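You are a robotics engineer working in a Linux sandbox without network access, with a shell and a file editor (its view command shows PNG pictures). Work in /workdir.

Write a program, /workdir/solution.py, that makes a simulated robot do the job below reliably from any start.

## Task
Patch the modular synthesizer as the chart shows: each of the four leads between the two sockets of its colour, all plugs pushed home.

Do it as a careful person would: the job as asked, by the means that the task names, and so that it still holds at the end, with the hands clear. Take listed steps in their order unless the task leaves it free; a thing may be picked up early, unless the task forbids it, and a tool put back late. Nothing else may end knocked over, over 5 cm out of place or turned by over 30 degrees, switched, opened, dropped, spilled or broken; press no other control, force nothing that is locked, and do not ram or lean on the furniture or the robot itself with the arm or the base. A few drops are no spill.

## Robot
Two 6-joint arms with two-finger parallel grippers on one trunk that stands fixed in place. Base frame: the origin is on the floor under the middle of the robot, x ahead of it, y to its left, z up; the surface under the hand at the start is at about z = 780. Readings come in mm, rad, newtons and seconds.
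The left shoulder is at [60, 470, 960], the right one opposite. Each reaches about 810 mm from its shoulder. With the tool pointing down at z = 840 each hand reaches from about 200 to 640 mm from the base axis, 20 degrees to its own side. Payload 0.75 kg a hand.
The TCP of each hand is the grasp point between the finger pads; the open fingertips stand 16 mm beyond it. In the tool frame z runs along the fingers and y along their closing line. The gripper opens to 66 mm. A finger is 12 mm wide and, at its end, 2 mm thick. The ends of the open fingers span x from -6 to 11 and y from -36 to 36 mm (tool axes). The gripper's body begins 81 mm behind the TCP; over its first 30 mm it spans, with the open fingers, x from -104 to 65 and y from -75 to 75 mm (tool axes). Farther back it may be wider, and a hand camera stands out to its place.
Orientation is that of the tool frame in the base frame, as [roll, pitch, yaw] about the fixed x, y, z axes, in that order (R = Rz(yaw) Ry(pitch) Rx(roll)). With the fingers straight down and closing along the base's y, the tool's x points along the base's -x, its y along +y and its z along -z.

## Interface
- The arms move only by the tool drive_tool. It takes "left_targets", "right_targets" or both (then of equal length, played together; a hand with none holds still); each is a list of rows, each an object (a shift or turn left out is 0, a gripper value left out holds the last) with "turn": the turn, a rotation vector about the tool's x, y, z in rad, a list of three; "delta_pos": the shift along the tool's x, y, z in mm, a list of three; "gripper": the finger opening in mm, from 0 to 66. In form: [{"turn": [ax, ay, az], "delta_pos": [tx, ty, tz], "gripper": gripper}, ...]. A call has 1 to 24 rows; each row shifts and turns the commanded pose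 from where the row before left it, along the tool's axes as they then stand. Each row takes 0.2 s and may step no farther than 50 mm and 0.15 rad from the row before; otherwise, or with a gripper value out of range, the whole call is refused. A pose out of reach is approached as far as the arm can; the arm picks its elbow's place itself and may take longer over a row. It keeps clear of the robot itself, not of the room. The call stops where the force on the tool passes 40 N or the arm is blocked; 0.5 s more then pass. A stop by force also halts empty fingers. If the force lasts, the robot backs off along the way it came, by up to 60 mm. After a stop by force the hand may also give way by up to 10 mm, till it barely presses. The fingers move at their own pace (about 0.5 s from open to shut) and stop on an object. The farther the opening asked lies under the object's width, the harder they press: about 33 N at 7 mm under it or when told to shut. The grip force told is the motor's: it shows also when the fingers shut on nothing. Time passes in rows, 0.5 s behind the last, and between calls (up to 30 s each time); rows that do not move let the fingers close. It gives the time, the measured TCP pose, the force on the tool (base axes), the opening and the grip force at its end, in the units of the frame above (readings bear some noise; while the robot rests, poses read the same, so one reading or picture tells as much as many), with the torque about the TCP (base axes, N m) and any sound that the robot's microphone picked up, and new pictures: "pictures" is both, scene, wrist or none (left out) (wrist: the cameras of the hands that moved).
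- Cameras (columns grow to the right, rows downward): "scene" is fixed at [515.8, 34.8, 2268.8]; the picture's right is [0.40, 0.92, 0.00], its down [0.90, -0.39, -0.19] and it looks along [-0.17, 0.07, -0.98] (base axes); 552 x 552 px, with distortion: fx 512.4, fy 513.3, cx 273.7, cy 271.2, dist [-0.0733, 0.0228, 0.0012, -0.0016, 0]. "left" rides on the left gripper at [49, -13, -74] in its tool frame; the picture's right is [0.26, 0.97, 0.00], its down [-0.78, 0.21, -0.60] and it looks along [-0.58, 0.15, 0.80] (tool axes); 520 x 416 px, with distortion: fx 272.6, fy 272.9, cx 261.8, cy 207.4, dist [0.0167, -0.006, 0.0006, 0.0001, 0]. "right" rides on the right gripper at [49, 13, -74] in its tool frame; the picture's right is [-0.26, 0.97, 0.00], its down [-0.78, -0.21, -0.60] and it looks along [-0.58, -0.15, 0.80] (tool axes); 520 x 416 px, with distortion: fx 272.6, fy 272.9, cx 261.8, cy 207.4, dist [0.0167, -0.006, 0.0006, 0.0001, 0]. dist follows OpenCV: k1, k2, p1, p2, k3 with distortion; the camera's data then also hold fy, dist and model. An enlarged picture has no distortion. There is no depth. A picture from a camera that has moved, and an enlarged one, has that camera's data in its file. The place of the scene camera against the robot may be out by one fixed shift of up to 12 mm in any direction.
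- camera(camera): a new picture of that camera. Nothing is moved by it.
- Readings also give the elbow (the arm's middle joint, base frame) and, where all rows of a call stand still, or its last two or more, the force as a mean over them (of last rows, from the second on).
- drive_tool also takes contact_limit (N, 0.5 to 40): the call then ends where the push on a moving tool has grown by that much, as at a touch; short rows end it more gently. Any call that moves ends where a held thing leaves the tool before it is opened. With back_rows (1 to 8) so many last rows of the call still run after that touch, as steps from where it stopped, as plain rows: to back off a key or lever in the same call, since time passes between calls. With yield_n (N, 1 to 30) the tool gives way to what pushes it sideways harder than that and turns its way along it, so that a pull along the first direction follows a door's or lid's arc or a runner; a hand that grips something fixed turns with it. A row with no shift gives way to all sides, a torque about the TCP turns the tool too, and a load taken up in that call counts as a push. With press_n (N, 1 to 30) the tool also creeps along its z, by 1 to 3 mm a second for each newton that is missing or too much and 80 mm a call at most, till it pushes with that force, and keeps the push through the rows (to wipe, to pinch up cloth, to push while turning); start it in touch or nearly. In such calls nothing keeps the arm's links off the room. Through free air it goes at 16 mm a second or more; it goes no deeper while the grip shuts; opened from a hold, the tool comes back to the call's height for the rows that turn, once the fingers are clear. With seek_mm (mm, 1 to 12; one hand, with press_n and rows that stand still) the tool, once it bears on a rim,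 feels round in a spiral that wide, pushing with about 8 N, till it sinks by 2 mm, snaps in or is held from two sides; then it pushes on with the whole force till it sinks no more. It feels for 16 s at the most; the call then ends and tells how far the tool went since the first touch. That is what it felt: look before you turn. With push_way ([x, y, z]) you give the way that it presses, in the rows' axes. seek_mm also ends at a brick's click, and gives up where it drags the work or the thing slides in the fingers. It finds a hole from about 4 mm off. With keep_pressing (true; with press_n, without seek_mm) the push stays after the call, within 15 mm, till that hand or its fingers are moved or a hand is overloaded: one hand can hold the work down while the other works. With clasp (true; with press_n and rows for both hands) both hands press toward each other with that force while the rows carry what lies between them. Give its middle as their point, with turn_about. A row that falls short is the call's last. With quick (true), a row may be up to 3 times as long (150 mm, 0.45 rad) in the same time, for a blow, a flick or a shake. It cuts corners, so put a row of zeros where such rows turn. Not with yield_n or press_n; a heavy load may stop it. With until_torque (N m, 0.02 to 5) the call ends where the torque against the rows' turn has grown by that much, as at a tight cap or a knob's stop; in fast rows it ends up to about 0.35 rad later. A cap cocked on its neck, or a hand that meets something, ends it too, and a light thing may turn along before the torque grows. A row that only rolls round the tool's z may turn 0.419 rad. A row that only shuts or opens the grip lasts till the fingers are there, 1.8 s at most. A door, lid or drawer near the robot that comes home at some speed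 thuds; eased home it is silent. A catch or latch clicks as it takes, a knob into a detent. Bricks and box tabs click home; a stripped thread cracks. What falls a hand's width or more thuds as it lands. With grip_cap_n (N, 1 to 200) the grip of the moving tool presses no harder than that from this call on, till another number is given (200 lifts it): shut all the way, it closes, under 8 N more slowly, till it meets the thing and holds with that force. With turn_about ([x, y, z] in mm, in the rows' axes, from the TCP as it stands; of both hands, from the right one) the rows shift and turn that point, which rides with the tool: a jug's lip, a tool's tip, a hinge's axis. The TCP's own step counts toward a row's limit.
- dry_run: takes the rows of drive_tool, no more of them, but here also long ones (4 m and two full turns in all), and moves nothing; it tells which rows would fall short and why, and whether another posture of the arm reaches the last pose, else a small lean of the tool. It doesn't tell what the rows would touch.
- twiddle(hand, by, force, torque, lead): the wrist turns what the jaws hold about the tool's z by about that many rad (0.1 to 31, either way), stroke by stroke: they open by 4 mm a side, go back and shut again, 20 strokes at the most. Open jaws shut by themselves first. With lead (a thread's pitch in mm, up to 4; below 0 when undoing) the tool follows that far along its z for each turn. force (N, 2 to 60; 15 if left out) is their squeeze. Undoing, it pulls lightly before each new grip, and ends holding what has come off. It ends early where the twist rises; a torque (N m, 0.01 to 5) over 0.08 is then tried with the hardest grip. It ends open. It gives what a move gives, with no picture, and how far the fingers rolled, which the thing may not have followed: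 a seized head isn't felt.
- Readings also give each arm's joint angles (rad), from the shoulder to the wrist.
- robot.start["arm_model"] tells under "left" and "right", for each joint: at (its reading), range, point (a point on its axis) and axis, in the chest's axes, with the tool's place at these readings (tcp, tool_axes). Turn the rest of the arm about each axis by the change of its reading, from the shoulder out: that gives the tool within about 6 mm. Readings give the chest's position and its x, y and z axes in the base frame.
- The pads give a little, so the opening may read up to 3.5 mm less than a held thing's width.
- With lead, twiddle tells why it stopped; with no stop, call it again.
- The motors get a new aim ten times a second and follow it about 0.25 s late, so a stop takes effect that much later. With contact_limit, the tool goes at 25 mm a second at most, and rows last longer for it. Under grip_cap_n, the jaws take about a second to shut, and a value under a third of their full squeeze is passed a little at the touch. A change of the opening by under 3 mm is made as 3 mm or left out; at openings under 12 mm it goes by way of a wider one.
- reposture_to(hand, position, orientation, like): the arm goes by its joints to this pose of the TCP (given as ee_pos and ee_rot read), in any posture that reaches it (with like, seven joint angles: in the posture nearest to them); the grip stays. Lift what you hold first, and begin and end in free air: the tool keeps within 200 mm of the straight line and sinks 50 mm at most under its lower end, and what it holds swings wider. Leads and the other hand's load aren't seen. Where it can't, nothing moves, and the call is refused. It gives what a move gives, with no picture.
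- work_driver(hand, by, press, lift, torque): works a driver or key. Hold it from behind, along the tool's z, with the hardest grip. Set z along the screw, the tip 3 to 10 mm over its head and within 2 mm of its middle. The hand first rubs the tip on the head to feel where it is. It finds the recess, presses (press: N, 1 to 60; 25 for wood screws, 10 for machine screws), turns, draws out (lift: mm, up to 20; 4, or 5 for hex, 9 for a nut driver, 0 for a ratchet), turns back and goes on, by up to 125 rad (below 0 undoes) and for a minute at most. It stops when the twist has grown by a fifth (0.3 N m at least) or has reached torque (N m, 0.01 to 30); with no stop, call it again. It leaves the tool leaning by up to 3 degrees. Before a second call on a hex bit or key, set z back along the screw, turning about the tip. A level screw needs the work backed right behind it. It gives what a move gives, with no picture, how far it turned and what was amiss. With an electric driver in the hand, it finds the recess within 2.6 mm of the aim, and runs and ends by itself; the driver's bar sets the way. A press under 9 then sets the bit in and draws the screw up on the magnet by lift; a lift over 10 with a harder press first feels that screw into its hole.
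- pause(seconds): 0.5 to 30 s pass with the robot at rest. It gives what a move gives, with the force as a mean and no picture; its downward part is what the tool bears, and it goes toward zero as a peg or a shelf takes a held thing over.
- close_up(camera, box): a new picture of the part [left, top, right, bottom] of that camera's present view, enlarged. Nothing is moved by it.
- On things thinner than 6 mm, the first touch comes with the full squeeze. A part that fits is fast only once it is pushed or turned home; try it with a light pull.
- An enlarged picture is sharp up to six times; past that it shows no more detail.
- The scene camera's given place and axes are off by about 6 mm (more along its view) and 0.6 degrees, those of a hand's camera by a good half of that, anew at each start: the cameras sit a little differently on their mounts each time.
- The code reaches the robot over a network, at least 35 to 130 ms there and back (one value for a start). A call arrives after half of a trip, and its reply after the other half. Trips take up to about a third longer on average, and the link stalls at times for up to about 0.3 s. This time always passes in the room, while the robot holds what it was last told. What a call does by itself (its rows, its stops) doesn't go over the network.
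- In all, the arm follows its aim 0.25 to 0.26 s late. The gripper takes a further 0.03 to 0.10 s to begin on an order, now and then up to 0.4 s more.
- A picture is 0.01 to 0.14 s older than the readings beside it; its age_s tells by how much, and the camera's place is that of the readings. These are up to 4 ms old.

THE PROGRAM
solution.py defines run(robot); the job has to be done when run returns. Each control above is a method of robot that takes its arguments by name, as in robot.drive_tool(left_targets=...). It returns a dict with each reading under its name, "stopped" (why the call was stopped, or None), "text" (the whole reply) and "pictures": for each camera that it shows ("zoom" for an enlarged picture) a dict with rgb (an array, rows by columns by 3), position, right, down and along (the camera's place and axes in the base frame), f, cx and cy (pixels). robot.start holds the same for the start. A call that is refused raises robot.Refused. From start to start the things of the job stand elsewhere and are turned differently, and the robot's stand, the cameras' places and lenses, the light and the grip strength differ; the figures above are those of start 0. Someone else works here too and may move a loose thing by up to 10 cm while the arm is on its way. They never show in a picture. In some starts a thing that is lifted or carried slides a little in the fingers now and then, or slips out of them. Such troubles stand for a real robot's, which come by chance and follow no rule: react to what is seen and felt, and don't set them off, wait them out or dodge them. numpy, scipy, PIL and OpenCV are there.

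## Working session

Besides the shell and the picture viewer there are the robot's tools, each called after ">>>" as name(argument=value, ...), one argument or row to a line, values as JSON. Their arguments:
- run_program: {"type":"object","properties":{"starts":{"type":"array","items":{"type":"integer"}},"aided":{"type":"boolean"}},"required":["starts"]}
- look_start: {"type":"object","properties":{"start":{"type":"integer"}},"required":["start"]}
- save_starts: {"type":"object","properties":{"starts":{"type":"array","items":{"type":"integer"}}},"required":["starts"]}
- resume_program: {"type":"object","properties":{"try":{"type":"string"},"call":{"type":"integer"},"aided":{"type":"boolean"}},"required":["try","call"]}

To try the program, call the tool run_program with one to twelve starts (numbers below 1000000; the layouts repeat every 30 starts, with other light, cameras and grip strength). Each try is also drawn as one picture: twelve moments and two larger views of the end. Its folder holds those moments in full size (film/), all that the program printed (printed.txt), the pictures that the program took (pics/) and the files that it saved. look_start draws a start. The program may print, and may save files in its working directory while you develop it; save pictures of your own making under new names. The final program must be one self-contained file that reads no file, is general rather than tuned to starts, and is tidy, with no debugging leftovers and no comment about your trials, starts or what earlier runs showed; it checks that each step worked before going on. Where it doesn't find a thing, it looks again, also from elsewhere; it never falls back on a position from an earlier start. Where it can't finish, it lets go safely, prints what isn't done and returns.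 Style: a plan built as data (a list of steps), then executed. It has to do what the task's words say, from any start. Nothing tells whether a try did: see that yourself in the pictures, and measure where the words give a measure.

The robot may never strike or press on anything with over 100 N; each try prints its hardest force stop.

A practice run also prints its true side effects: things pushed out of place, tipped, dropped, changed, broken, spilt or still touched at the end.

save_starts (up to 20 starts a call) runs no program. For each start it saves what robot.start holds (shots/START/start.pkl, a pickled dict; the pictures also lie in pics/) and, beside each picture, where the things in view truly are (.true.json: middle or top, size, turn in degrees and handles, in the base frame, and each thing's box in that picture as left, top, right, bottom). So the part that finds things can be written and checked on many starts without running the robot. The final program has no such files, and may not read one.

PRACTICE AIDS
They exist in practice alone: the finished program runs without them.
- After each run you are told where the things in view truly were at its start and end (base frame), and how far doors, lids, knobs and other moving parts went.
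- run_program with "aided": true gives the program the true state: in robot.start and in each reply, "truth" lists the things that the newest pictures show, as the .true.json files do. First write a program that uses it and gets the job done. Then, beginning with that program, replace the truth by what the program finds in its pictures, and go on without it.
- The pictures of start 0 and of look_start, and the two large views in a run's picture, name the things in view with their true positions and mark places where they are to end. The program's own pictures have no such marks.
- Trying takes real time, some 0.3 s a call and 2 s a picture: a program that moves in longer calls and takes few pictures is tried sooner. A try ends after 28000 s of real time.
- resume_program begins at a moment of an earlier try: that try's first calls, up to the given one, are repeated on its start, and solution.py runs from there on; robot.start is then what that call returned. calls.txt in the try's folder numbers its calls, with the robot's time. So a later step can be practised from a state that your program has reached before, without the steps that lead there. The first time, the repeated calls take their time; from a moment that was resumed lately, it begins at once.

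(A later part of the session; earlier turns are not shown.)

```bash
cd /workdir; cat src/f_plan.py
```

```text
# ---------------------------------------------------------------- choosing grasps, viewpoints and ways

PARKED = np.array([1.35, -0.3, 1.76, 0, 1.69, 0])
APART, LOOSE = 24, 16  # the opening of the fingers before they take a plug, and when they let go of it
HOVER = 16  # the height of the pin over the panel while it is measured

# Grasps as (side, angle): the usual ones for a plug that lies flat, and for one whose cord holds its tail up.
FLAT, RAISED = ((1, 52), (-1, 45)), ((1, 45), (1, 38))

# How far the fingers may reach past a plug's axis, and at what cost. A cord's place is less sure, so deeper is better there.
DEPTHS, CORD_DEPTHS = ((6.5, 0), (4.5, 0.2), (3, 1.5)), ((14, -1), (10, -0.6))

Grasp = namedtuple("Grasp", "cost hand handle held under approach pick end posts", defaults=(None, None, None))
# A place at which to take a lead: a plug, or a piece of cord so far behind the loose plug that is treated as one.
# The cords are the points that the hand has to mind there; the fellow is the lead's other plug, if that is loose too.
# Caught is the number of the point at which the plug's cord runs under other gear.
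Handle = namedtuple("Handle", "plug cords fellow caught behind loose", defaults=(None, None, None, 0, None))
Post = namedtuple("Post", "way distance joints line body")


def hold(side, degrees, depth=5):
    """A plug between the fingers, at an angle to them, and the way square to it in which they come on (tool axes).

    With side 1 its pin points to the side of the hand's camera, which then has a good view of it."""
    angle = np.radians(degrees)
    way = np.array([side * np.sin(angle), 0, np.cos(angle)])
    under = np.array([-side * np.cos(angle), 0, np.sin(angle)])
    corners = np.array([(x, 0, FINGER_END) for x in finger_size(0)[:2]])
    return Plug(way * ((corners @ way).max() + 20 - MIDDLE) + under * ((corners @ under).max() - depth), way), under


def tool_for(held, under, plug, approach):
    """The pose of the tool that has a held plug where another is, the fingers coming on in the given way."""
    R = axes(plug.way, approach) @ axes(held.way, under).T
    return pose(R, plug.middle - R @ held.middle)


def standing(socket, height):
    """A plug upright over a socket's mouth, with its tip at that height."""
    return Plug(socket + (height + MIDDLE) * UP, -UP)


def lying(tip, azimuth, dip):
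    """A plug with its tip on the desk."""
    return Plug(tip - 4 * np.sin(dip) * UP - MIDDLE * slope(azimuth, dip), slope(azimuth, dip))


def rising(T):
    """The way up in which the fingers leave what lies between them untouched."""
    return unit(UP - 0.95 * T[2, 1] * T[:3, 1])


def cord_handles(cord, others, anchored, loose):
    """Handles on a traced cord, near its loose plug: at its far end if the trace began at an anchored plug."""
    along = np.arange(len(cord)) * CORD_STEP
    behind = LENGTH - MIDDLE + (CORD - along if anchored else along)
    return [Handle(Plug(cord[k], (cord[k + 2] - cord[k - 2]) * (1 if anchored else -1)),
                   np.vstack([others, cord[abs(along - along[k]) > 45]]), behind=behind[k], loose=loose)
            for k in range(2, len(cord) - 3, 3) if 40 < behind[k] < 175]


def within_tether(point, handle, anchor):
    return anchor is None or np.linalg.norm(point - anchor) < CORD - handle.behind - 20


def cost_of(option):
    return option[0]


class Planner:
    def __init__(self, room, hands):
        self.room, self.hands = room, hands
        self.random = np.random.default_rng(0)
        # Where leads were let go of since a plug last went in.
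        self.laid = []

    def other(self, hand):
        return self.hands[hand is self.hands[0]]

    def roominess(self, T, opening=APART, held=None, but=None, spare=0):
        """The hand's least clearance, less so much to spare, in shares of what each part of it needs."""
        points = hand_shape(opening)
        needed = np.clip(2 + 0.1 * (FINGER_END - points[:, 2]), 2, 14)
        if held is not None:
            points, needed = np.vstack([points, held.at((0, PIN, MIDDLE, LENGTH))]), np.r_[needed, 4, 8, 8, 5]
        return float(((self.room.clearance(place(T, points), but) - spare) / needed).min())

    @staticmethod
    def tightness(roominess):
        return np.inf if roominess < 0.45 else 3 * max(0, 1.6 - roominess) ** 2

    @staticmethod
    def strain(hand, q):
        """A cost for postures in which the arm is stretched or the wrist nearly straight."""
        return 4 * max(0, 0.9 - q[2]) ** 2 + 6 * max(0, 0.7 - q[4]) ** 2 + 8 * max(0, 0.35 - hand.chain.slack(q))

    @staticmethod
    def snag(T, handle):
        """A cost for the cords that the open hand would pinch or shove as it comes down on a handle."""
        if handle.cords is None:
            return 0
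        if handle.behind:
            x, y, z = (local := place(inverse(T), handle.cords)).T
            low, high, _ = finger_size(FINGER_END - z)
            if ((abs(z + 20) < 40) & (x > low - 4) & (x < high + 4) & (abs(y) < APART / 2 + 2)).any():
                return np.inf
            return min(3, 0.3 * (cKDTree(hand_shape(APART)).query(local)[0] < 11).sum())
        # A cord that is shoved close behind its plug takes the plug along.
        lifts = np.arange(0, 110, 4.0)[:, None]
        local = place(inverse(shifted(T, -8 * rising(T))), handle.cords - lifts[..., None] * rising(T))
        shoved = (lifts * (np.min([from_box(local, *box) for box in HAND_BOXES], axis=0) < 2)).max(0)
        return min(4.5, (shoved * np.clip((260 - CORD_STEP * np.arange(len(shoved))) / 160, 0, 1)).max() / 6)

    def shove(self, poses, opening, held=None):
        """A cost for the patched cords that the hand would meet on its way through the poses, and carry along."""
        if not len(self.room.cords):
            return 0
        local = [place(inverse(T), self.room.cords) for T in poses]
        lengths = [np.linalg.norm(gap(A, B) * (1, 1, 1, 80, 80, 80)) for A, B in zip(poses, poses[1:])]
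        counts = [1 + int(length / 8) for length in lengths]
        local = np.concatenate([np.linspace(a, b, count + 1)[1:] for a, b, count in zip(local, local[1:], counts)])
        carried = 10 + np.minimum(np.cumsum(np.repeat(np.divide(lengths, counts), counts)[::-1])[::-1], 70)
        near, gaps = np.linalg.norm(local + 100 * UP, axis=2) < 175, np.full(local.shape[:2], np.inf)
        gaps[near] = np.minimum(from_hand(local[near], opening), np.inf if held is None else held.distance(local[near]))
        return float(np.sqrt((np.clip((7 - gaps) / 8, 0, 1) * carried[:, None]).max(0).sum())) / 6

    def lanes(self, T, held):
        """Straight ways in which a hand may come to hover at T, and then sink: (cost, the step back to where they begin)."""
        back, home = bearing(-T[:3, 2]), shifted(T, -(HOVER + PIN) * UP)
        yield self.shove([shifted(T, 140 * UP), home], 10, held), 34 * UP
        for turn, rise in itertools.product((0, -0.8, 0.8), (0.8, 0.15)):
            way = slope(back + turn, -rise)
            if all(self.roominess(shifted(T, length * way), 10, held, spare=spare) > 1
                   for length, spare in ((80, 9), (55, 0), (32, 0), (15, 0))):
                yield 0.3 + 0.3 * abs(turn) + self.shove([shifted(T, 140 * way), T, home], 10, held), 80 * way

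    def picks(self, hand, handle, side, degrees):
        """The ways to take a handle at this angle: (cost, held plug, way under it, approach, joint angles)."""
        lowest = axes(handle.plug.way, -UP + 1e-3)
        for roll in np.radians([0, -10, 10, -20, 20, *range(30, 331, 15)]):
            approach = lowest @ heading(roll)
            options = []
            for depth, cost in DEPTHS + (CORD_DEPTHS if handle.behind else ()):
                held, under = hold(side, degrees, depth)
                T = tool_for(held, under, handle.plug, approach)
                if T[2, 2] < -0.3:
                    tight = max(self.tightness(self.roominess(shifted(T, lift * rising(T)))) for lift in (2.5, 30))
                    options.append((cost + tight, depth, held, T))
            cost, _, held, T = min(options, default=(np.inf,) * 4)
            q = hand.posture(T) if cost < np.inf else None
            if q is not None:
                cost += self.strain(hand, q) + self.snag(T, handle) + 0.7 * self.shove([shifted(T, 150 * UP), T], APART)
                cost += 2 * (lowest[2, 0] - approach[2]) ** 2
                yield cost, held, under, approach, q

    def insertions(self, hand, socket, side, degrees):
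        """The ways to push a held plug into a socket: (cost, approach, joint angles over the socket)."""
        mouth, (held, under) = self.room.panel.socket(socket), hold(side, degrees)
        for azimuth in np.radians(np.arange(-180, 180, 12)):
            T = tool_for(held, under, standing(mouth, -PIN), heading(azimuth))
            # A push is commanded as a pose well below the real one, and that has to be clear of the robot's base.
            if from_box(place(T, hand_shape(APART)) - 25 * UP, *Room.ROBOT_BASE).min() < 20:
                continue
            cost = max(self.tightness(self.roominess(shifted(T, -back * T[:3, 2]), LOOSE, but=socket)) for back in (0, 30))
            hovering, least = shifted(T, (HOVER + PIN) * UP), np.inf
            q = hand.posture(hovering) if cost < np.inf else None
            if q is not None and hand.posture(T) is not None:
                for lane, _ in self.lanes(hovering, held):
                    least = min(least, lane)
                    if least < 0.6:
                        break
                yield cost + 2 * self.strain(hand, q) + least, heading(azimuth), q

    def hardness(self, socket, grasps):
        """The least cost of pushing a plug into a socket with one of these grasps."""
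        hand = self.hands[SOCKETS[socket][0] > 0]
        return min([8] + [cost for grasp in grasps for cost, *_ in self.insertions(hand, socket, *grasp)])

    def order(self, pairs, rows):
        """The sockets still to be filled, lead by lead, in the order that leaves the hands most room."""
        filled = self.room.filled
        middles = {colour: np.mean([SOCKETS[socket][0] for socket in pair]) for colour, pair in pairs.items()}

        @functools.lru_cache(None)
        def hardness(socket, neighbours, grasps):
            self.room.filled = dict.fromkeys(neighbours)
            return self.hardness(socket, grasps)

        def cost(leads):
            total, done = 0, list(filled)
            for colour, sockets in leads:
                # The first plug drags the second into the open if it goes to the socket that is farther in.
                total += 2.5 * (abs(SOCKETS[sockets[0]][0]) > abs(SOCKETS[sockets[-1]][0]))
                for socket in sockets:
                    near = frozenset(other for other in done if math.dist(SOCKETS[other], SOCKETS[socket]) < 70)
                    total += hardness(socket, near, RAISED if socket == sockets[-1] else FLAT)
                    done.append(socket)
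            # The leads that lie in front go first if they can, so that the others are not dragged across them.
            # So do those that go to the middle of the panel, so that no hand has to reach past an arch.
            return total + sum(0.6 * (rows[a] > rows[b]) + 2.5 * (middles[a] / middles[b] > 1)
                               for (a, _), (b, _) in itertools.combinations(leads, 2))

        left = [[(colour, sockets) for sockets in itertools.permutations(s for s in pairs[colour] if s not in filled) if sockets]
                for colour in pairs]
        best = min((leads for choice in itertools.product(*filter(None, left)) for leads in itertools.permutations(choice)), key=cost)
        self.room.filled = filled
        return [(colour, socket) for colour, sockets in best for socket in sockets]

    def landing(self, plug, fellow, turn):
        """A cost for where a lead's other plug will come to lie, when this one is given a turn and put in first.

        The cord springs toward the side on which it lay. It should leave that plug off the end of the case."""
        panel = self.room.panel.pose
        u, v, _ = place(inverse(panel), plug.middle)
        toward = -panel[:3, 1] if fellow is None else fellow.middle - plug.middle
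        rearward = toward @ panel[:3, 1]
        wanted = panel[:3, :3] @ (np.sign(u), 0.85 * np.sign(rearward), 0)
        cost = min(4, (angle_between(turn @ axes(plug.way, toward)[:, 0], wanted) / 1.1) ** 2)
        return cost + (rearward > 0) * (2 + np.clip(v + rearward, 0, 45) / 15)

    def grasp(self, handles, socket, first, whim=0):
        """The best way to take one of the plugs and push it into the socket, or None. Whim makes the choice vary."""
        found = []
        for hand, side, degrees in itertools.product(self.hands, (-1, 1), (30, 38, 45, 52, 60, 70)):
            picks = [(handle, *pick) for handle in handles
                     for pick in sorted(self.picks(hand, handle, side, degrees), key=cost_of)[:5]]
            ends = self.insertions(hand, socket, side, degrees) if picks else []
            ends = [(cost + whim * self.random.random(), *rest) for cost, *rest in ends]
            bias = ((degrees - 46) / 16) ** 2 + whim * self.random.random()
            for (handle, taking, held, under, approach, pick), (putting, way, end) in itertools.product(picks, ends):
                plug = handle.plug
                cost = taking + putting + bias + 0.2 * np.abs(end - pick)[3:].sum() + (side < 0) * (0.3 + 2 * abs(plug.way[2]))
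                if first:
                    cost += self.landing(plug, handle.fellow, axes(-UP, way) @ axes(plug.way, approach).T)
                    # A hand that comes from the side with the cord toward it sweeps the other plug against the case.
                    cost += 5 * (side < 0) * (abs(way @ self.room.panel.pose[:3, 0]) > 0.75)
                found.append(Grasp(cost, hand, handle, held, under, approach, pick, end))
        found = sorted(found, key=cost_of)[:300]
        found = [grasp._replace(cost=grasp.cost + 0.3 * abs(self.twist(grasp))) for grasp in found]
        target, posts, best = self.room.panel.socket(socket) + (HOVER + 8) * UP, {}, None
        for grasp in sorted(found, key=cost_of):
            if best is not None and grasp.cost > best.cost:
                break
            watcher = self.other(grasp.hand)
            if watcher not in posts:
                ways = [slope(azimuth, dip) for azimuth in np.radians(range(0, 360, 15)) for dip in (0.45, 0.6, 0.8)]
                posts[watcher] = list(self.lookouts(watcher, target, ways, (340, 430, 540), socket))
            across = grasp.hand.chain.forward(grasp.end)[0][:3, 1]
            ranked = sorted((2 * (0.85 - abs(post.way @ across)) + post.distance / 1000, k)
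                            for k, post in enumerate(posts[watcher]) if abs(post.way @ across) > 0.35)
            free = self.unhindered([posts[watcher][k] for _, k in ranked], grasp.hand.body(grasp.end))
            if free:
                cost = grasp.cost + 3 * max(0, 0.65 - abs(free[0].way @ across))
                best = grasp._replace(cost=cost, posts=free) if best is None or cost < best.cost else best
        return best

    def resting_places(self, near, socket, anchor):
        """Places in the open from where a plug is easy to bring to the socket: (cost, its tip, its azimuth).

        The cord runs to the anchor if its other plug is in, else away from the case."""
        panel, found = self.room.panel.pose, []
        ends = {(hand, grasp): min((cost for cost, *_ in self.insertions(hand, socket, *grasp)), default=np.inf)
                for hand in self.hands for grasp in FLAT + ((1, 60),)}
        for u, v in itertools.product((-250, -220, 220, 250), (-80, -40, 0, 40)):
            spot = place(panel, (u, v, RADIUS - PANEL_HEIGHT))
            if np.linalg.norm(spot - near) > 420 or anchor is not None and np.linalg.norm(spot - anchor) > 250:
                continue
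            ahead = bearing(-u * panel[:3, 0] if anchor is None else spot - anchor)
            for turn in (-0.5, 0, 0.5) if anchor is None else (-1.2, -0.6, 0, 0.6, 1.2):
                tip = spot + MIDDLE * heading(ahead + turn)
                handle = Handle(lying(tip, ahead + turn, 0 if anchor is None else 0.15))
                costs = [pick[0] + end for (hand, grasp), end in ends.items() if end < np.inf
                         for pick in self.picks(hand, handle, *grasp)]
                if costs:
                    found.append((min(costs) + abs(turn) + abs(v + 20) / 60, tip, ahead + turn))
        return found

    def lay_downs(self, grasp, places, anchor):
        """Poses of the tool that lay the plug in one of the places, if the cord behind it is straight: (cost, pose)."""
        handle, rear, found = grasp.handle, self.room.panel.pose[:3, 1], []
        bend = 0 if handle.loose is None else np.linalg.norm(handle.loose.middle - handle.plug.at(MIDDLE - handle.behind)) / 30
        for cost, tip, azimuth in places:
            if handle.fellow is not None:
                # The two plugs of a lead stay on their own sides, and the rear one is moved if it can be.
                side = np.sign((handle.plug.middle - handle.fellow.middle) @ rear)
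                step = lying(tip, azimuth, 0).middle - handle.fellow.middle
                if side * step @ rear < 30 or np.linalg.norm(step) > 200:
                    continue
                cost += 2 * (side < 0)
            for dip in (0,) if anchor is None else (0.3, 0.55, 0.8):
                plug = lying(tip, azimuth, dip)
                laid = Plug(plug.at(MIDDLE + handle.behind), plug.way)
                if within_tether(laid.middle, handle, anchor) and (
                        not handle.behind or self.room.clearance(laid.at((0, MIDDLE, LENGTH))).min() > 12 * dip):
                    found.append((cost + dip + bend, laid))
        return [(cost + abs(roll), tool_for(grasp.held, grasp.under, laid, axes(laid.way, -UP) @ heading(roll)))
                for cost, laid in sorted(found, key=cost_of)[:10] for roll in (0, -0.5, 0.5)]

    def drags(self, grasp, places, anchor):
        """Poses of the tool that bring the plug near one of the places, if the cord behind it keeps its shape."""
        handle, found = grasp.handle, []
        if handle.loose is None or not places:
            return []
        costs, tips, azimuths = (np.array(column) for column in zip(*places))
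        pivot, T = pose(position=handle.plug.middle), tool_for(grasp.held, grasp.under, handle.plug, grasp.approach)
        for turn, way, length in itertools.product((-1.2, -0.6, 0, 0.6, 1.2), np.arange(12) * np.pi / 6, (30, 55, 80, 110)):
            move = nudged(pivot, np.r_[length * heading(way), turn * UP]) @ inverse(pivot)
            plug = handle.loose.moved(move)
            if within_tether(place(move, handle.plug.middle), handle, anchor):
                off = np.linalg.norm((tips - plug.at(0))[:, :2], axis=1) / 25 + 1 - np.cos(azimuths - bearing(plug.way))
                found.append(((costs + off).min() + 0.5 * abs(turn), plug, move @ T))
        return [(cost, T) for cost, plug, T in sorted(found, key=cost_of)[:12]
                if self.room.from_known(plug.at((0, MIDDLE, LENGTH))).min() > 20]

    def shift(self, handles, endings, whim=0):
        """The best way to take a lead by one of the handles, at any angle, and bring it to one of the endings; or None."""
        picks = []
        for handle, hand, side, degrees in itertools.product(handles, self.hands, (-1, 1), (45, 60, 75, 90)):
            bias = ((degrees - 80) / 35) ** 2 + (handle.behind / 75) ** 2 + whim * self.random.random()
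            picks += [Grasp(cost + bias, hand, handle, *rest)
                      for cost, *rest in sorted(self.picks(hand, handle, side, degrees), key=cost_of)[:2]]
        best = Grasp(np.inf, *[None] * 5)
        for grasp in sorted(picks, key=cost_of):
            for then, T in endings(grasp) if grasp.cost < best.cost else ():
                cost = grasp.cost + then + 2.5 * sum(np.linalg.norm(T[:3, 3] - old) < 22 for old in self.laid)
                if cost < best.cost:
                    T = shifted(T, 2.5 * UP)
                    cost += self.tightness(self.roominess(T))
                    end = grasp.hand.posture(T) if cost < best.cost else None
                    if end is not None:
                        cost += self.strain(grasp.hand, end) + 0.4 * np.abs(end - grasp.pick)[3:].sum()
                        best = min(best, grasp._replace(cost=cost, end=end), key=cost_of)
        return best if best.hand else None

    @staticmethod
    def twist(grasp):
        """How far the plug, and its cord with it, turns about its own axis on the way to the socket."""
        turns = [grasp.hand.chain.forward(q)[0][:3, :3] for q in np.linspace(grasp.pick, grasp.end, 8)]
        return sum(spin_of(a.T @ b) @ grasp.held.way for a, b in zip(turns, turns[1:]))

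    def lookouts(self, hand, target, ways, distances, but=None):
        """Postures, clear of the cords, from which a hand's camera sees the target; in the order of the ways."""
        for way in ways:
            line = target - np.outer(np.arange(14, 340, 6), way)
            if self.room.clearance(line, but).min() < 3 or but and self.room.from_cords(line).min() < 5:
                continue
            for distance in distances:
                for q in hand.viewpoints(target, way, distance):
                    T = hand.chain.forward(q)[0]
                    if self.roominess(shifted(T, -30 * UP), 66) > 1.5 and self.room.from_arches(place(T, hand_shape(66))).min() > 0:
                        yield Post(way, distance, q, line[5:], hand.body(q))
                        break

    @staticmethod
    def unhindered(posts, body):
        """The posts that the other arm's body neither crowds nor blinds."""
        tree = cKDTree(body)
        return [post for post in posts if tree.query(post.line)[0].min() > 16 and tree.query(post.body)[0].min() > 85]

    def crossing(self, hand, end, point, height, detour):
        """The postures at which a way that rises, crosses and sinks again turns. A detour bends it toward the robot."""
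        stops = []
        for q in (hand.joints, end):
            T = hand.chain.forward(q)[0]
            rise = DESK + height - place(T, point)[2]
            raised = (hand.chain.solve(shifted(T, rise * (UP - inward * unit(T[:3, 3] - hand.chain.shoulder))), q)
                      for inward in (0, 0.5) if rise > 5)
            stops.append(next((high for high in raised if high is not None and high[2] > 0.4), q))
        if detour:
            between = np.mean(stops, axis=0)
            R = hand.chain.forward(between)[0][:3, :3]
            middle = np.mean([place(hand.chain.forward(q)[0], point) for q in stops], axis=0)
            stops.insert(1, hand.chain.solve(pose(R, middle - detour * self.room.panel.pose[:3, 1] - R @ point), between))
        return [q for q in stops if q is not None and q is not hand.joints and q is not end] + [end]

    def way_to(self, hand, end, held=None, pace=40, heights=None):
        """A way to a posture that is no higher or longer than it takes to keep clear: (cost, joint angles)."""
        point, opening = FINGER_END * UP if held is None else held.middle, round(hand.opening)
        other = self.other(hand)
        in_the_way = cKDTree(other.body(other.joints))
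        heights = heights or ((230, 290, 350) if held is None else (0, 90, 120, 150, 190, 240))
        detours = (0, 60, 120) if held is not None and len(self.room.cords) else (0,)
        best = (np.inf, None)
        for cost, height, detour in sorted((0.1 * 2 ** k + detour / 100, height, detour)
                                           for k, height in enumerate(heights) for detour in detours):
            if cost >= best[0]:
                break
            stops = self.crossing(hand, end, point, height, detour)
            path = [q for a, b in zip([hand.joints] + stops, stops) for q in hand.route(a, b, point, pace)]
            poses = [hand.chain.forward(q)[0] for q in path]
            cost += self.shove([hand.tool] + poses, opening, held)
            if cost < best[0]:
                ends = [place(T, point) for T in (hand.tool, poses[-1])]
                # Away from its ends, the way has to leave more room.
                spare = [min(30, 0.3 * min(np.linalg.norm(place(T, point) - p) for p in ends)) for T in poses]
                room = min((min(self.roominess(shifted(T, -more * UP), opening, held), in_the_way.query(hand.body(q))[0].min() / 50)
                            for q, T, more in zip(path, poses, spare) if more > 3), default=np.inf)
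                best = min(best, (cost + 12 * max(0, 1.1 - room), path), key=cost_of)
        return best

    def way_in(self, hand, end, held):
        """The best way to bring a held plug to hover at a posture, up to where its last, straight lane begins."""
        T, best = hand.chain.forward(end)[0], (np.inf, [end])
        for lane, step in sorted(self.lanes(T, held), key=cost_of):
            start = hand.chain.solve(shifted(T, step), end) if lane + 0.3 < best[0] else None
            if start is not None:
                cost, path = self.way_to(hand, start, held, 30)
                best = min(best, (lane + cost, path), key=cost_of)
        return best[1]

    def way_out(self, T):
        """The best step to take an open hand out from between the cords."""
        back = bearing(-T[:3, 2])
        ways = [(0, -T[:3, 2]), (0.5, UP)] + [(0.5, slope(back + turn, -rise)) for turn in (0, -0.8, 0.8) for rise in (0.8, 0.15)]
        return 60 * min(ways, key=lambda way: way[0] + self.shove([T, shifted(T, 110 * way[1])], LOOSE) + max(
            self.tightness(self.roominess(shifted(T, length * way[1]), LOOSE)) for length in (20, 40, 60)))[1]
```

```bash
cd /workdir; sed -n 1,320p src/g_job.py
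```

```text
# ---------------------------------------------------------------- the steps of the job

HOME = 0.8  # a plug that is seen to stand less proud than this is home


class Job:
    def __init__(self, robot):
        self.refused = robot.Refused
        self.hands = [Hand(robot, "left"), Hand(robot, "right")]
        self.scene = Camera(robot, "scene")
        self.panel, self.chart = Panel(), Chart()
        self.room = Room(self.panel, self.chart)
        self.planner = Planner(self.room, self.hands)
        self.pairs, self.rows = None, {}
        # For each filled socket, how far from home its plug was last seen to be.
        self.heights = {}
        self.attempts = Counter()
        self.carried = None

    def look(self, hand, target=None, width=0, doubt=1.5):
        view = hand.look(target, width)
        view.fingers, view.doubt = [(each.tool, each.opening) for each in self.hands], doubt
        return view

    def travel(self, hand, end, held=None, grip=None, pace=40, heights=None):
        hand.follow(self.planner.way_to(hand, end, held, pace, heights)[1], grip)

    def park(self, *hands):
        for hand in hands or self.hands:
            if np.abs(hand.joints - PARKED).max() > 0.1:
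                if self.room.from_gear is None:
                    hand.go(PARKED)
                else:
                    self.travel(hand, PARKED)

    # -- finding things

    def wide_views(self):
        """The desk as a whole: from above and then, should that not do, from each hand."""
        yield self.scene.look()
        for hand, across in itertools.product(self.hands, (0, 400)):
            target = np.array([450, across * hand.sign, DESK])
            for q in itertools.islice(hand.viewpoints(target, slope(bearing(target - hand.chain.shoulder), 1.1), 450), 1):
                hand.go(q)
                view = hand.look()
                self.park()
                yield view

    def find_panel(self):
        for wide in self.wide_views():
            _, rough = self.panel.search(wide)
            score, self.panel.pose = self.panel.search(self.scene.look(rough[:3, 3], 700))
            views = [self.scene.look(place(self.panel.pose, (u, 0, 0)), 210) for u in (-75, 75)]
            if score > 0.6 and self.panel.locate(views, doubt=(15, 15, 15, 0.002, 0.002, 0.05)) >= 20:
                self.scene.pose = views[0].pose
                self.panel.learn(views)
                return
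        raise Trouble("the synthesizer is not to be seen")

    def find_chart(self):
        for wide in self.wide_views():
            self.chart.search(wide)
            if self.chart.search(self.scene.look(self.chart.pose[:3, 3], 460), near=True) > 0.55:
                self.room.survey(self.scene.look())
                return
        raise Trouble("the chart is not to be seen")

    def read_chart(self):
        self.survey()
        middle = self.chart.pose[:3, 3]
        from_hands = (view for _, view in self.close_views(middle, 4, 520, distances=(400, 330)))
        for view in itertools.chain([self.scene.look(middle, 460)], from_hands):
            self.chart.search(view, near=True)
            self.pairs = self.chart.read(view)
            if self.pairs is not None:
                return
        raise Trouble("the chart cannot be read")

    def survey(self):
        """Looks at the desk anew, since things on it may have been moved."""
        self.park()
        wide = self.scene.look()
        for _ in range(2):
            view = self.scene.look(self.panel.pose[:3, 3], 360)
            if self.panel.locate([view], 12, doubt=(15, 15, 0.01, 1e-5, 1e-5, 0.05)) >= 20:
                break
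            _, self.panel.pose = self.panel.search(wide)
        else:
            raise Trouble("the synthesizer is not to be seen")
        found = self.scene.pose @ inverse(view.pose) @ self.panel.pose
        if np.abs(gap(self.panel.pose, found) * (1, 1, 0, 0, 0, 150)).max() > 1:
            self.panel.pose = found
        if self.chart.search(wide, near=True) < 0.62:
            self.chart.search(wide)
        self.room.survey(wide)

    def sight_panel(self, hand, views, reach):
        count = self.panel.locate(views, reach)
        if count >= 15:
            hand.learn(views[0].pose)
        return count >= 15

    def calibrate(self, side):
        """Fits a hand's model to views of the panel from several sides."""
        hand = self.hands[side == "right"]
        target = place(self.panel.pose, (-90 * hand.sign, -10, 0))
        ways = [slope(0, 1.5)] + [slope(hand.sign * azimuth, dip) for azimuth in (-1.7, -0.85, 0, 0.85) for dip in (1.3, 0.85)]
        options = [q for way in ways for q in hand.viewpoints(target, way, 230)
                   if self.planner.roominess(shifted(hand.chain.forward(q)[0], -40 * UP), 66) > 1]
        tried = []
        while len(hand.sightings) < 4:
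            if len(tried) == min(9, len(options)):
                raise Trouble(f"the {hand.side} hand's camera does not find the panel")
            tried.append(max(options, key=lambda q: min((np.linalg.norm((q - old)[3:] * (1, 1.5, 0.7)) for old in tried), default=0)))
            self.travel(hand, tried[-1])
            self.sight_panel(hand, [hand.look()], 18 if hand.sightings else 28)
        self.park()

    def close_views(self, target, count, width=200, dips=(0.95, 1.15), distances=(270, 330, 400), but=None):
        """Views of a place from different sides, one by one, first by the nearer hand."""
        used = []
        for hand in sorted(self.hands, key=lambda hand: np.linalg.norm(target - hand.chain.shoulder)):
            ahead, other = bearing(target - hand.chain.shoulder), self.planner.other(hand)
            ways = [slope(ahead + turn, dip) for dip in dips for turn in (0.7, -0.7, 1.4, -1.4, 0.35, -0.35, 0, 2.2, -2.2)]
            for post in self.planner.lookouts(hand, target, ways, distances, but):
                if all(angle_between(post.way, way) > 0.4 for way in used) and self.planner.unhindered([post], other.body(PARKED)):
                    self.park(other)
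                    self.travel(hand, post.joints, grip=50)
                    used.append(post.way)
                    yield hand, self.look(hand, target, width)
                    if len(used) == count:
                        return

    def sightlines(self, view, colour, near):
        """For each patch in a view that looks like a loose plug of the colour, the points where that plug may be."""
        eye, found = view.pose[:3, 3], []
        for pixel in blobs(view, colour, near):
            ray = view.ray(pixel)
            line = eye + np.outer((DESK + np.arange(3, 130, 1.5) - eye[2]) / ray[2], ray)
            taken = [np.linalg.norm(line - standing(self.panel.socket(socket), -PIN).middle, axis=1).min() < 8
                     for socket, its in self.room.filled.items() if its == colour]
            on_chart = from_box(place(inverse(self.chart.pose), line), (*-self.chart.HALF, 0), (*self.chart.HALF, 0)).min() < 2
            if any(taken) or on_chart or np.linalg.norm(line[0] - self.panel.pose[:3, 3]) > 480:
                continue
            line = line[self.room.from_known(line) > 2]
            if len(line):
                _, (share,) = Plug.guess([view], colour, line[:1]).fit([view], colour)
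                found.append((share - 0.3 * (self.room.lookup(self.room.from_gear, line[0]) < 0), line))
        return [line for share, line in sorted(found, key=lambda option: -option[0]) if share > 0.35]

    def overviews(self, colour):
        """Views in which to seek a lead, from above and then from the hands: (view, the place it is aimed at)."""
        side = np.sign(np.mean([SOCKETS[socket][0] for socket in self.pairs[colour]]))
        spots = [place(self.panel.pose, (u * side, -20, -40)) for u in (220, 0, -220)]
        for spot in spots:
            self.park()
            yield self.scene.look(spot, 480), spot
        for spot in spots:
            for _, view in self.close_views(spot + 50 * UP, 3, 480):
                yield view, spot

    def find_leads(self):
        """Notes how far back on the desk each lead lies."""
        for colour in self.pairs:
            view, spot = next(self.overviews(colour))
            rows = [place(inverse(self.panel.pose), line[0])[1] for line in self.sightlines(view, colour, spot)[:2]]
            self.rows[colour] = np.mean(rows) if rows else 0

    def note_filled(self, colour, socket):
        self.room.filled[socket] = colour
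        self.heights.pop(socket, None)

    def is_seated(self, plug):
        return any(np.linalg.norm((plug.middle - self.panel.socket(socket)) * (1, 1, 0.25)) < 10 and plug.way[2] < -0.9
                   for socket in self.room.filled)

    def find_plugs(self, colour, count, thorough):
        """Up to so many loose plugs of the colour that lie together, as handles."""
        tried = []
        for overview, spot in itertools.islice(self.overviews(colour), None if thorough else 2):
            lines = self.sightlines(overview, colour, spot)
            for line in lines[:3]:
                if any(np.linalg.norm(line - old, axis=1).min() < 12 for old in tried):
                    continue
                near = [line] + [other for other in lines if 0 < np.linalg.norm(other[0] - line[0]) < 150][:count - 1]
                tried += [other[0] for other in near]
                views, wides, plugs = [overview], [overview], []
                target, width = (line[0] + near[-1][0]) / 2 + 10 * UP, 170 + np.linalg.norm(near[-1][0] - line[0])
                for hand, view in self.close_views(target, 4, width):
                    views.append(view)
                    wides.append(self.look(hand, target, 520))
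                    fits = [Plug.find(views, colour, other) for other in near] if len(views) > 2 else []
                    plugs = [plug for plug, shares in fits if sum(share > 0.6 for share in shares) >= 3 and not self.is_seated(plug)]
                    if len(plugs) == len(near) or fits and max(max(shares[1:]) for _, shares in fits) < 0.45:
                        break
                if plugs:
                    pair = plugs if np.linalg.norm(plugs[-1].middle - plugs[0].middle) > 9 else [plugs[0], None]
                    cords = [trace(wides, colour, plug, self.room.solid) for plug in pair if plug]
                    return [Handle(plug, cord, fellow, self.room.caught(cord) if count == 2 else None)
                            for plug, cord, fellow in zip(pair, cords, pair[::-1])]
        return []

    def cord_views(self, target):
        self.park()
        return [self.scene.look(target, 560)] + [view for _, view in self.close_views(target, 4, 560, distances=(400, 330, 270))]

    def map_cords(self, but):
        """Traces the cords that start from sockets, but for the one of this colour."""
        plugs = [(colour, standing(self.panel.socket(socket), -PIN)) for socket, colour in self.room.filled.items() if colour != but]
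        views = self.cord_views(self.panel.pose[:3, 3] + 70 * UP) if plugs else []
        self.room.cords = np.empty((0, 3))
        for colour, plug in plugs:
            if self.room.from_cords(plug.middle) > 6:
                self.room.cords = np.vstack([self.room.cords, trace(views, colour, plug, self.room.solid)])

    # -- taking a plug and pushing it in

    def follow_plug(self, hand, plug, colour):
        """Where a plug under the hand now is: the hand may have shoved its cord."""
        if abs(plug.way @ unit(plug.middle - (hand.tool @ hand.mount)[:3, 3])) > 0.78:
            return plug  # seen from its end, it cannot be placed any better
        views = [self.look(hand, plug.middle, 120, doubt=0.3)]
        seen, (share,) = plug.fit(views, colour, doubt=(1.5, 0.04))
        if share < 0.65:
            moved = plug.search(views, colour, 0, [(10, 0, 0), (0, 10, 0)], [0.2 * UP, 0.12 * np.cross(UP, plug.way)])
            moved, (better,) = moved.fit(views, colour, doubt=(3, 0.1), ties=[(0, UP, 0.7)])
            if better > share + 0.15:
                seen, share = moved, better
        if share < 0.4:
            raise Trouble(f"the {colour} plug is no longer where it was")
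        return seen

    def grip(self, grasp, colour):
        """Shuts the fingers on the plug; returns where it then is in the hand."""
        hand, plug, by_cord = grasp.hand, grasp.handle.plug, grasp.handle.behind > 0

        def over(height):
            T = tool_for(grasp.held, grasp.under, plug, grasp.approach)
            q = hand.chain.solve(shifted(T, height * rising(T)), grasp.pick)
            if q is None or self.planner.roominess(shifted(T, max(4, height) * rising(T))) < 0.1:
                raise Trouble(f"the {colour} plug is out of reach")
            return q

        def followed():
            return plug if by_cord else self.follow_plug(hand, plug, colour)

        self.park(self.planner.other(hand))
        self.travel(hand, over(35), grip=APART)
        hand.go(over(18), pace=15)
        plug = followed()
        hand.go(over(6), pace=10)
        for _ in range(3):
            T = hand.chain.forward(over(-0.5))[0]
            for _ in range(4):
                hand.edge(T, FINGER_END * UP, push=1)
                if np.linalg.norm(gap(hand.tool, T)[:3]) < 1.5:
                    break
            before, plug = plug, followed()
            if np.linalg.norm(plug.middle - before.middle) < 2.5:
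                break
        if np.linalg.norm(plug.middle - before.middle) > 7:
            raise Trouble(f"the {colour} plug slides away from the hand")
        hand.send([hand.aims] * 5, grip=0)
        if not by_cord:
            self.check_grip(hand)
        held = plug.moved(inverse(hand.tool))
        return Plug(held.middle * (1, 0, 1), held.way * (1, 0, 1))

    def take(self, grasp, colour):
        """Picks the lead up; returns where its plug, or the piece of cord, then is in the hand."""
        hand, held = grasp.hand, self.grip(grasp, colour)
        self.carried = (hand, held, shifted(hand.tool, 2 * UP), hand.joints)
        hand.move_by(35 * rising(hand.tool), pace=15)
        if hand.opening < 0.7:
            raise Trouble(f"the {colour} lead is not in the fingers")
        return held

    def lay_down(self, hand, held, T, near, heights=None):
        """Brings the tool to a pose, in a posture near the given one, and lets go. What it holds comes down trailing."""
        trailing = 0 if heights is None else 25 * (T[:3, :3] @ held.way) * (1, 1, 0)
        above, down = (hand.chain.solve(shifted(T, step), near) for step in (30 * UP + trailing, 0))
        if above is None or down is None:
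            raise Trouble("the place for the plug is out of reach")
        self.travel(hand, above, held, pace=25, heights=heights)
        hand.go(down, pace=10)
        self.release(hand)

    def release(self, hand):
        hand.rest(grip=APART)
        self.carried = None
        self.planner.laid.append(hand.tool[:3, 3])
        hand.move_by(35 * rising(hand.tool), pace=15)

    def free(self, hand, held, handle):
        """Draws a held lead straight up from where it runs under other gear: a pull along the desk would drag that gear."""
        spot = handle.cords[handle.caught]
        outward = (spot - hand.chain.shoulder) * (1, 1, 0)
        for height, pace in ((handle.caught * CORD_STEP, 25), (CORD + LENGTH + 10, 7)):
            goal = spot + 25 * self.room.away_from_gear(spot) + height * UP
            for tilt in (0, 0.4, 0.8):
                R = spin(tilt * unit(np.cross(hand.tool[:3, 2], outward))) @ hand.tool[:3, :3]
                q = hand.chain.solve(pose(R, goal - R @ held.middle), hand.joints)
                if q is not None and q[2] > 0.4:
                    hand.go(q, held.middle, pace)
                    break

    def shift(self, colour, socket, handles, anchor, whim):
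        """Lays a loose plug where it is better to be had, taking it by its cord if need be; tells whether it could."""
        loose = handles[0].plug if handles else None
        start = loose if anchor is None else standing(anchor, -PIN)
        places = self.planner.resting_places(start.middle, socket, anchor)

        def endings(grasp):
            return self.planner.lay_downs(grasp, places, anchor) + self.planner.drags(grasp, places, anchor)

        caught = [handle for handle in handles if handle.caught]
        grasp = self.planner.shift(caught or handles, endings, whim)
        if grasp is None or grasp.cost > 7 + whim and not caught:
```

```bash
cd /workdir; sed -n 320,620p src/g_job.py
```

```text
        if grasp is None or grasp.cost > 7 + whim and not caught:
            cord = trace(self.cord_views(start.middle + 20 * UP), colour, start, self.room.solid)
            if np.linalg.norm(cord - standing(self.panel.socket(socket), -PIN).middle, axis=1).min() < 5:
                self.note_filled(colour, socket)
                return True
            by_cord = self.planner.shift(cord_handles(cord, self.room.cords, anchor is not None, loose), endings, whim)
            grasp = min(filter(None, (grasp, by_cord)), key=cost_of, default=None)
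        if grasp is None:
            return False
        end, behind, heights = grasp.hand.chain.forward(grasp.end)[0], grasp.handle.behind, None
        if behind:
            # High enough for the hanging plug to clear the case, if the cord allows that.
            heights = [85 + 0.8 * behind]
            if anchor is not None:
                across = max(np.linalg.norm((point - anchor)[:2]) for point in (grasp.handle.plug.middle, place(end, grasp.held.middle)))
                heights = [min(heights[0], start.at(LENGTH)[2] - DESK + np.sqrt(max(0, (CORD - behind - 10) ** 2 - (across + 20) ** 2)))]
        held = self.take(grasp, colour)
        if grasp.handle.caught:
            self.free(grasp.hand, held, grasp.handle)
        self.lay_down(grasp.hand, held, end, grasp.end, heights)
        return True

    @staticmethod
    def check_grip(hand):
        if not 6.5 < hand.opening < 12.5:
            raise Trouble("the plug is not in the fingers")

    def measure(self, hand, held, colour, socket):
        """Where the held plug is (tool axes), as both hands' cameras see it against the panel, and how surely."""
        views, mouth = [], self.panel.socket(socket)
        for looking in (self.planner.other(hand), hand):
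            target = held.moved(hand.tool).at(PIN)
            pair = [self.look(looking, mouth, 260), self.look(looking, target, 90, doubt=0.15)]
            if not self.sight_panel(looking, pair, 8):
                pair[1].doubt = 1
            views.append(pair[1])
        x, y, z = hand.tool[:3, :3].T
        plug = Plug(held.middle * (1, 0, 1), held.way * (1, 0, 1)).moved(hand.tool)
        between_pads = [(MIDDLE + offset, y, 0.7) for offset in (-50, 50)]
        fits = [plug.fit(views, colour, (4, 0.15), between_pads)]
        if fits[0][1][0] < 0.7:
            fits.append(plug.search(views, colour, MIDDLE, [4 * x, 4 * z], [0.2 * y]).fit(views, colour, (4, 0.15), between_pads))
        seen, shares = max(fits, key=lambda fit: fit[1][0])
        return seen.moved(inverse(hand.tool)), shares[0] - 0.2 * (views[0].doubt == 1)

    def watch(self, grasp, held, colour, socket):
        """Brings the other hand to where it best makes out the held plug; returns that plug."""
        watcher, left, tried = self.planner.other(grasp.hand), list(grasp.posts), []
        while left and len(tried) < 4:
            post = next((post for post in left if all(angle_between(post.way, old.way) > 0.3 for *_, old in tried)), left[0])
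            left = [other for other in left if angle_between(post.way, other.way) > 0.1]
            self.travel(watcher, post.joints, grip=60)
            tried.append((*self.measure(grasp.hand, held, colour, socket), post))
            if tried[-1][1] > 0.6:
                break
        seen, share, best = max(tried, key=lambda sight: sight[1])
        if share < 0.38:
            raise Trouble("the plug in the fingers cannot be made out")
        if best is not post:
            self.travel(watcher, best.joints)
        return seen

    def insert(self, grasp, held, colour, socket):
        hand, mouth = grasp.hand, self.panel.socket(socket)
        approach = hand.chain.forward(grasp.end)[0][:3, :3] @ grasp.under

        def at(height, aim=mouth):
            return tool_for(held, grasp.under, standing(aim, height), approach)

        def over(height):
            q = hand.chain.solve(at(height), grasp.end)
            if q is None or self.planner.roominess(at(-PIN), LOOSE, but=socket) < 0.2:
                raise Trouble("the plug sits badly in the fingers")
            return q

        def tip():
            return place(hand.tool, held.at(0)) - mouth

        def sinks(aim):
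            """Lowers the pin at an aim, and rubs it round where it meets the rim."""
            stalls = 0
            for _ in range(16):
                off, height = np.linalg.norm((mouth + tip() - aim)[:2]), tip()[2]
                if height < -3 or stalls == 2:
                    break
                lower = height - 2.5 if height > 4 or height < -1.5 or off < 0.9 else max(height - 1, 1.5)
                hand.edge(at(lower, aim), held.at(0), push=0 if height > 0.5 else 2 if height > -1.5 else 4)
                stalls = stalls + 1 if height < 0.5 and tip()[2] > height - 0.3 else 0
            for turn in range(7):
                if tip()[2] > -3:
                    hand.edge(at(tip()[2] - 2, aim + 1.8 * heading(turn)), held.at(0), push=2)
            return tip()[2] < -3

        hand.follow(self.planner.way_in(hand, over(HOVER), held))
        self.check_grip(hand)
        hand.feel()
        hand.go(over(HOVER), held.at(0), pace=10)
        held = self.watch(grasp, held, colour, socket)
        for turn, radius in enumerate((0, 0, 1.6, 1.6, 1.6)):
            hand.go(over(9), held.at(0), pace=10)
            seen, share = self.measure(hand, held, colour, socket)
            held = seen if share > 0.55 else held
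            if sinks(mouth + radius * heading(2.1 * turn)) and self.push_home(hand, held, colour, socket):
                return
            hand.rest()
            for _ in range(3):
                if tip()[2] < 2:
                    hand.edge(at(tip()[2] + 6, mouth + tip() * (1, 1, 0)), held.at(0))
        raise Trouble("the pin does not find the socket")

    def push_home(self, hand, held, colour, socket):
        """Pushes a plug harder and harder till it snaps, and lets go of it; tells whether it went in rather than jammed."""
        tip, mouth = held.at(0), self.panel.socket(socket)
        upright = tool_for(held, (0, 1, 0), standing(place(hand.tool, tip) * (1, 1, 0), 0), hand.tool[:3, 1])
        for push in (5, 7, 9, 11, 13, 15, 18, 21, 24, 27):
            text = hand.edge(shifted(upright, (place(hand.tool, tip)[2] - 1) * UP), tip, push, gain=1)
            depth = (mouth - place(hand.tool, tip))[2]
            if depth > 6.3:
                self.carried, self.planner.laid = None, []
                self.note_filled(colour, socket)
            elif push >= 9 and self.carried:
                return False
            if "snap" in text or depth > PIN + 1.5:
                break
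        hand.edge(shifted(upright, (place(hand.tool, tip)[2] - 1) * UP), tip, max(push, 12), gain=1)
        hand.rest()
        self.let_go(hand)
        self.park(self.planner.other(hand), hand)
        return True

    def let_go(self, hand):
        """Opens a hand and draws it back the way it points, out from between the cords."""
        hand.rest(grip=LOOSE)
        if self.planner.roominess(shifted(hand.tool, -25 * hand.tool[:3, 2]), LOOSE) > 0.3:
            hand.move_by(-25 * hand.tool[:3, 2], pace=10)
        hand.move_by(self.planner.way_out(hand.tool), pace=25)

    def height_in(self, hand, colour, socket):
        """How far a plug in the socket is from home, or infinity if the hand's camera shows none there."""
        home = standing(self.panel.socket(socket), -PIN)
        pair = [self.look(hand, home.at(PIN), 260), self.look(hand, home.middle, 90, doubt=0.2)]
        if not self.panel.locate(pair, 10):
            return np.inf
        upright = [(MIDDLE, way, 0.3) for way in np.eye(3)[:2]]
        plug = Plug.likeliest(pair[1:], colour, home.middle + np.outer(np.arange(13), UP), np.tile(home.way, (13, 1)))
        seen, (share,) = plug.fit(pair[1:], colour, (3, 0.03), upright)
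        return seen.middle[2] - home.middle[2] if share > 0.55 else np.inf

    def check_plugs(self, sockets):
        """Measures how far the plugs in the sockets are from home. A view in which something hides a plug's foot makes it
        seem proud, so it is looked at from several sides if need be, and the least counts."""
        for socket in sockets:
            self.heights[socket] = np.inf
        for socket in sockets:
            views = self.close_views(self.panel.socket(socket) + 14 * UP, 6, dips=(0.65, 0.85), but=socket)
            while not self.is_home(socket) and (hand := next(views, [None])[0]):
                for other in sockets:
                    if not self.is_home(other) and hand.sees(self.panel.socket(other), 430):
                        self.heights[other] = min(self.heights[other], self.height_in(hand, self.room.filled[other], other))

    def anchor(self, colour):
        """The mouth of a socket that holds a plug of the colour, or None."""
        return next((self.panel.socket(socket) for socket, its in self.room.filled.items() if its == colour), None)

    def plug_in(self, colour, socket):
        """Puts a loose plug of the colour into the socket. One that lies badly is first laid elsewhere."""
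        whim = min(self.attempts[socket], 2)
        self.attempts[socket] += 1
        for bearable in (6.5 if whim < 2 else 0, 7, 8.5, 10, np.inf):
            if socket in self.room.filled:
                return
            self.survey()
            self.map_cords(colour)
            anchor = self.anchor(colour)
            hardness = self.planner.hardness(socket, FLAT if anchor is None else RAISED)
            handles = self.find_plugs(colour, 2 if anchor is None else 1, thorough=anchor is None or whim == 2)
            if not handles and anchor is None:
                raise Trouble(f"no {colour} plug is to be seen")
            grasp = self.planner.grasp(handles, socket, anchor is None, whim)
            cost = np.inf if grasp is None else grasp.cost - hardness - whim + 10 * any(handle.caught for handle in handles)
            if cost <= bearable or not self.shift(colour, socket, handles, anchor, whim):
                break
        if grasp is None:
            raise Trouble(f"the {colour} plug cannot be taken as it lies")
        self.insert(grasp, self.take(grasp, colour), colour, socket)

    @contextlib.contextmanager
    def proud_plug(self, socket):
        """A handle on the plug that stands in a socket. For the time, it does not count as being in the way."""
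        self.survey()
        self.map_cords(self.room.filled[socket])
        colour = self.room.filled.pop(socket)
        try:
            yield Handle(standing(self.panel.socket(socket), min(self.heights[socket], PIN / 2) - PIN))
        finally:
            self.room.filled[socket] = colour

    def push_again(self, colour, socket):
        with self.proud_plug(socket) as handle:
            grasp = self.planner.grasp([handle], socket, False, 1)
            if grasp is None:
                raise Trouble(f"the plug in {socket} cannot be taken")
            self.push_home(grasp.hand, self.grip(grasp, colour), colour, socket)
        self.check_plugs([socket])

    def pull_out(self, colour, socket):
        with self.proud_plug(socket) as handle:
            anchor = self.anchor(colour)
            places = self.planner.resting_places(handle.plug.middle, socket, anchor)
            grasp = self.planner.shift([handle], lambda grasp: self.planner.lay_downs(grasp, places, anchor), 1)
            if grasp is None:
                raise Trouble(f"the plug in {socket} cannot be taken")
            held = self.take(grasp, colour)
        del self.room.filled[socket], self.heights[socket]
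        self.lay_down(grasp.hand, held, grasp.hand.chain.forward(grasp.end)[0], grasp.end)

    def patch(self, colour, socket):
        """Puts a plug in and sees it home. One that a second push leaves proud, as over a trapped cord, is taken out again."""
        self.plug_in(colour, socket)
        if socket not in self.heights:
            self.check_plugs([socket])
        if HOME <= self.heights[socket] < np.inf:
            self.push_again(colour, socket)
        if 2 * HOME <= self.heights[socket] < np.inf:
            self.pull_out(colour, socket)
            raise Trouble("the plug did not go home, and was taken out again")

    def inspect(self):
        """Looks at every plug that was put in. One that no view shows counts as out."""
        self.survey()
        self.map_cords(None)
        self.check_plugs(list(self.room.filled))
        self.room.filled = {socket: colour for socket, colour in self.room.filled.items() if self.heights[socket] < np.inf}
        self.park()

    def is_home(self, socket):
        return self.heights.get(socket, np.inf) < HOME

    def plan(self):
        """The steps that are left."""
        proud = [(colour, socket) for socket, colour in self.room.filled.items() if not self.is_home(socket)]
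        return [("patch", colour, socket) for colour, socket in proud + self.planner.order(self.pairs, self.rows)]

    def recover(self):
        """After trouble: lays a held plug back where it came from, and parks both hands."""
        carried, self.carried = self.carried, None
        if carried and carried[0].opening > 0.7:
            self.park(self.planner.other(carried[0]))
            carried[0].move_by(25 * UP, pace=10)
            self.lay_down(*carried)
        for hand in self.hands:
            if hand.opening < LOOSE - 3:
                self.let_go(hand)
        self.park()


# ---------------------------------------------------------------- the plan

PREPARATION = [("park",), ("find_panel",), ("find_chart",), ("calibrate", "left"), ("calibrate", "right"),
               ("read_chart",), ("find_leads",)]
TRIES, ROUNDS = 4, 3


def attempt(job, step):
    """Runs a step, given as the name of one of the job's methods and its arguments; tells whether it worked."""
    try:
        getattr(job, step[0])(*step[1:])
        return True
    except (Trouble, job.refused, ValueError, cv2.error) as trouble:
        print(f"{' '.join(step)}: {trouble}")
        return False


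def carry_out(job, plan):
    """Runs the steps in turn, each a few times if need be; tells whether all of them worked."""
    worked = []
    for step in plan:
        for _ in range(TRIES):
            done = attempt(job, step)
            if done:
                break
            any(attempt(job, ("recover",)) for _ in range(TRIES))
        worked.append(done)
    return all(worked)


def run(robot):
    job = Job(robot)
    if not all(carry_out(job, [step]) for step in PREPARATION):
        print("Not done: no lead is patched.")
        return
    for _ in range(ROUNDS):
        plan = job.plan()
        if plan:
            carry_out(job, plan + [("inspect",)])
    missing = [f"{colour} plug in {socket}" for colour, pair in job.pairs.items() for socket in pair if not job.is_home(socket)]
    print("Not done: " + ", ".join(missing) if missing else "All four leads are patched, and all plugs were seen to be home.")
```

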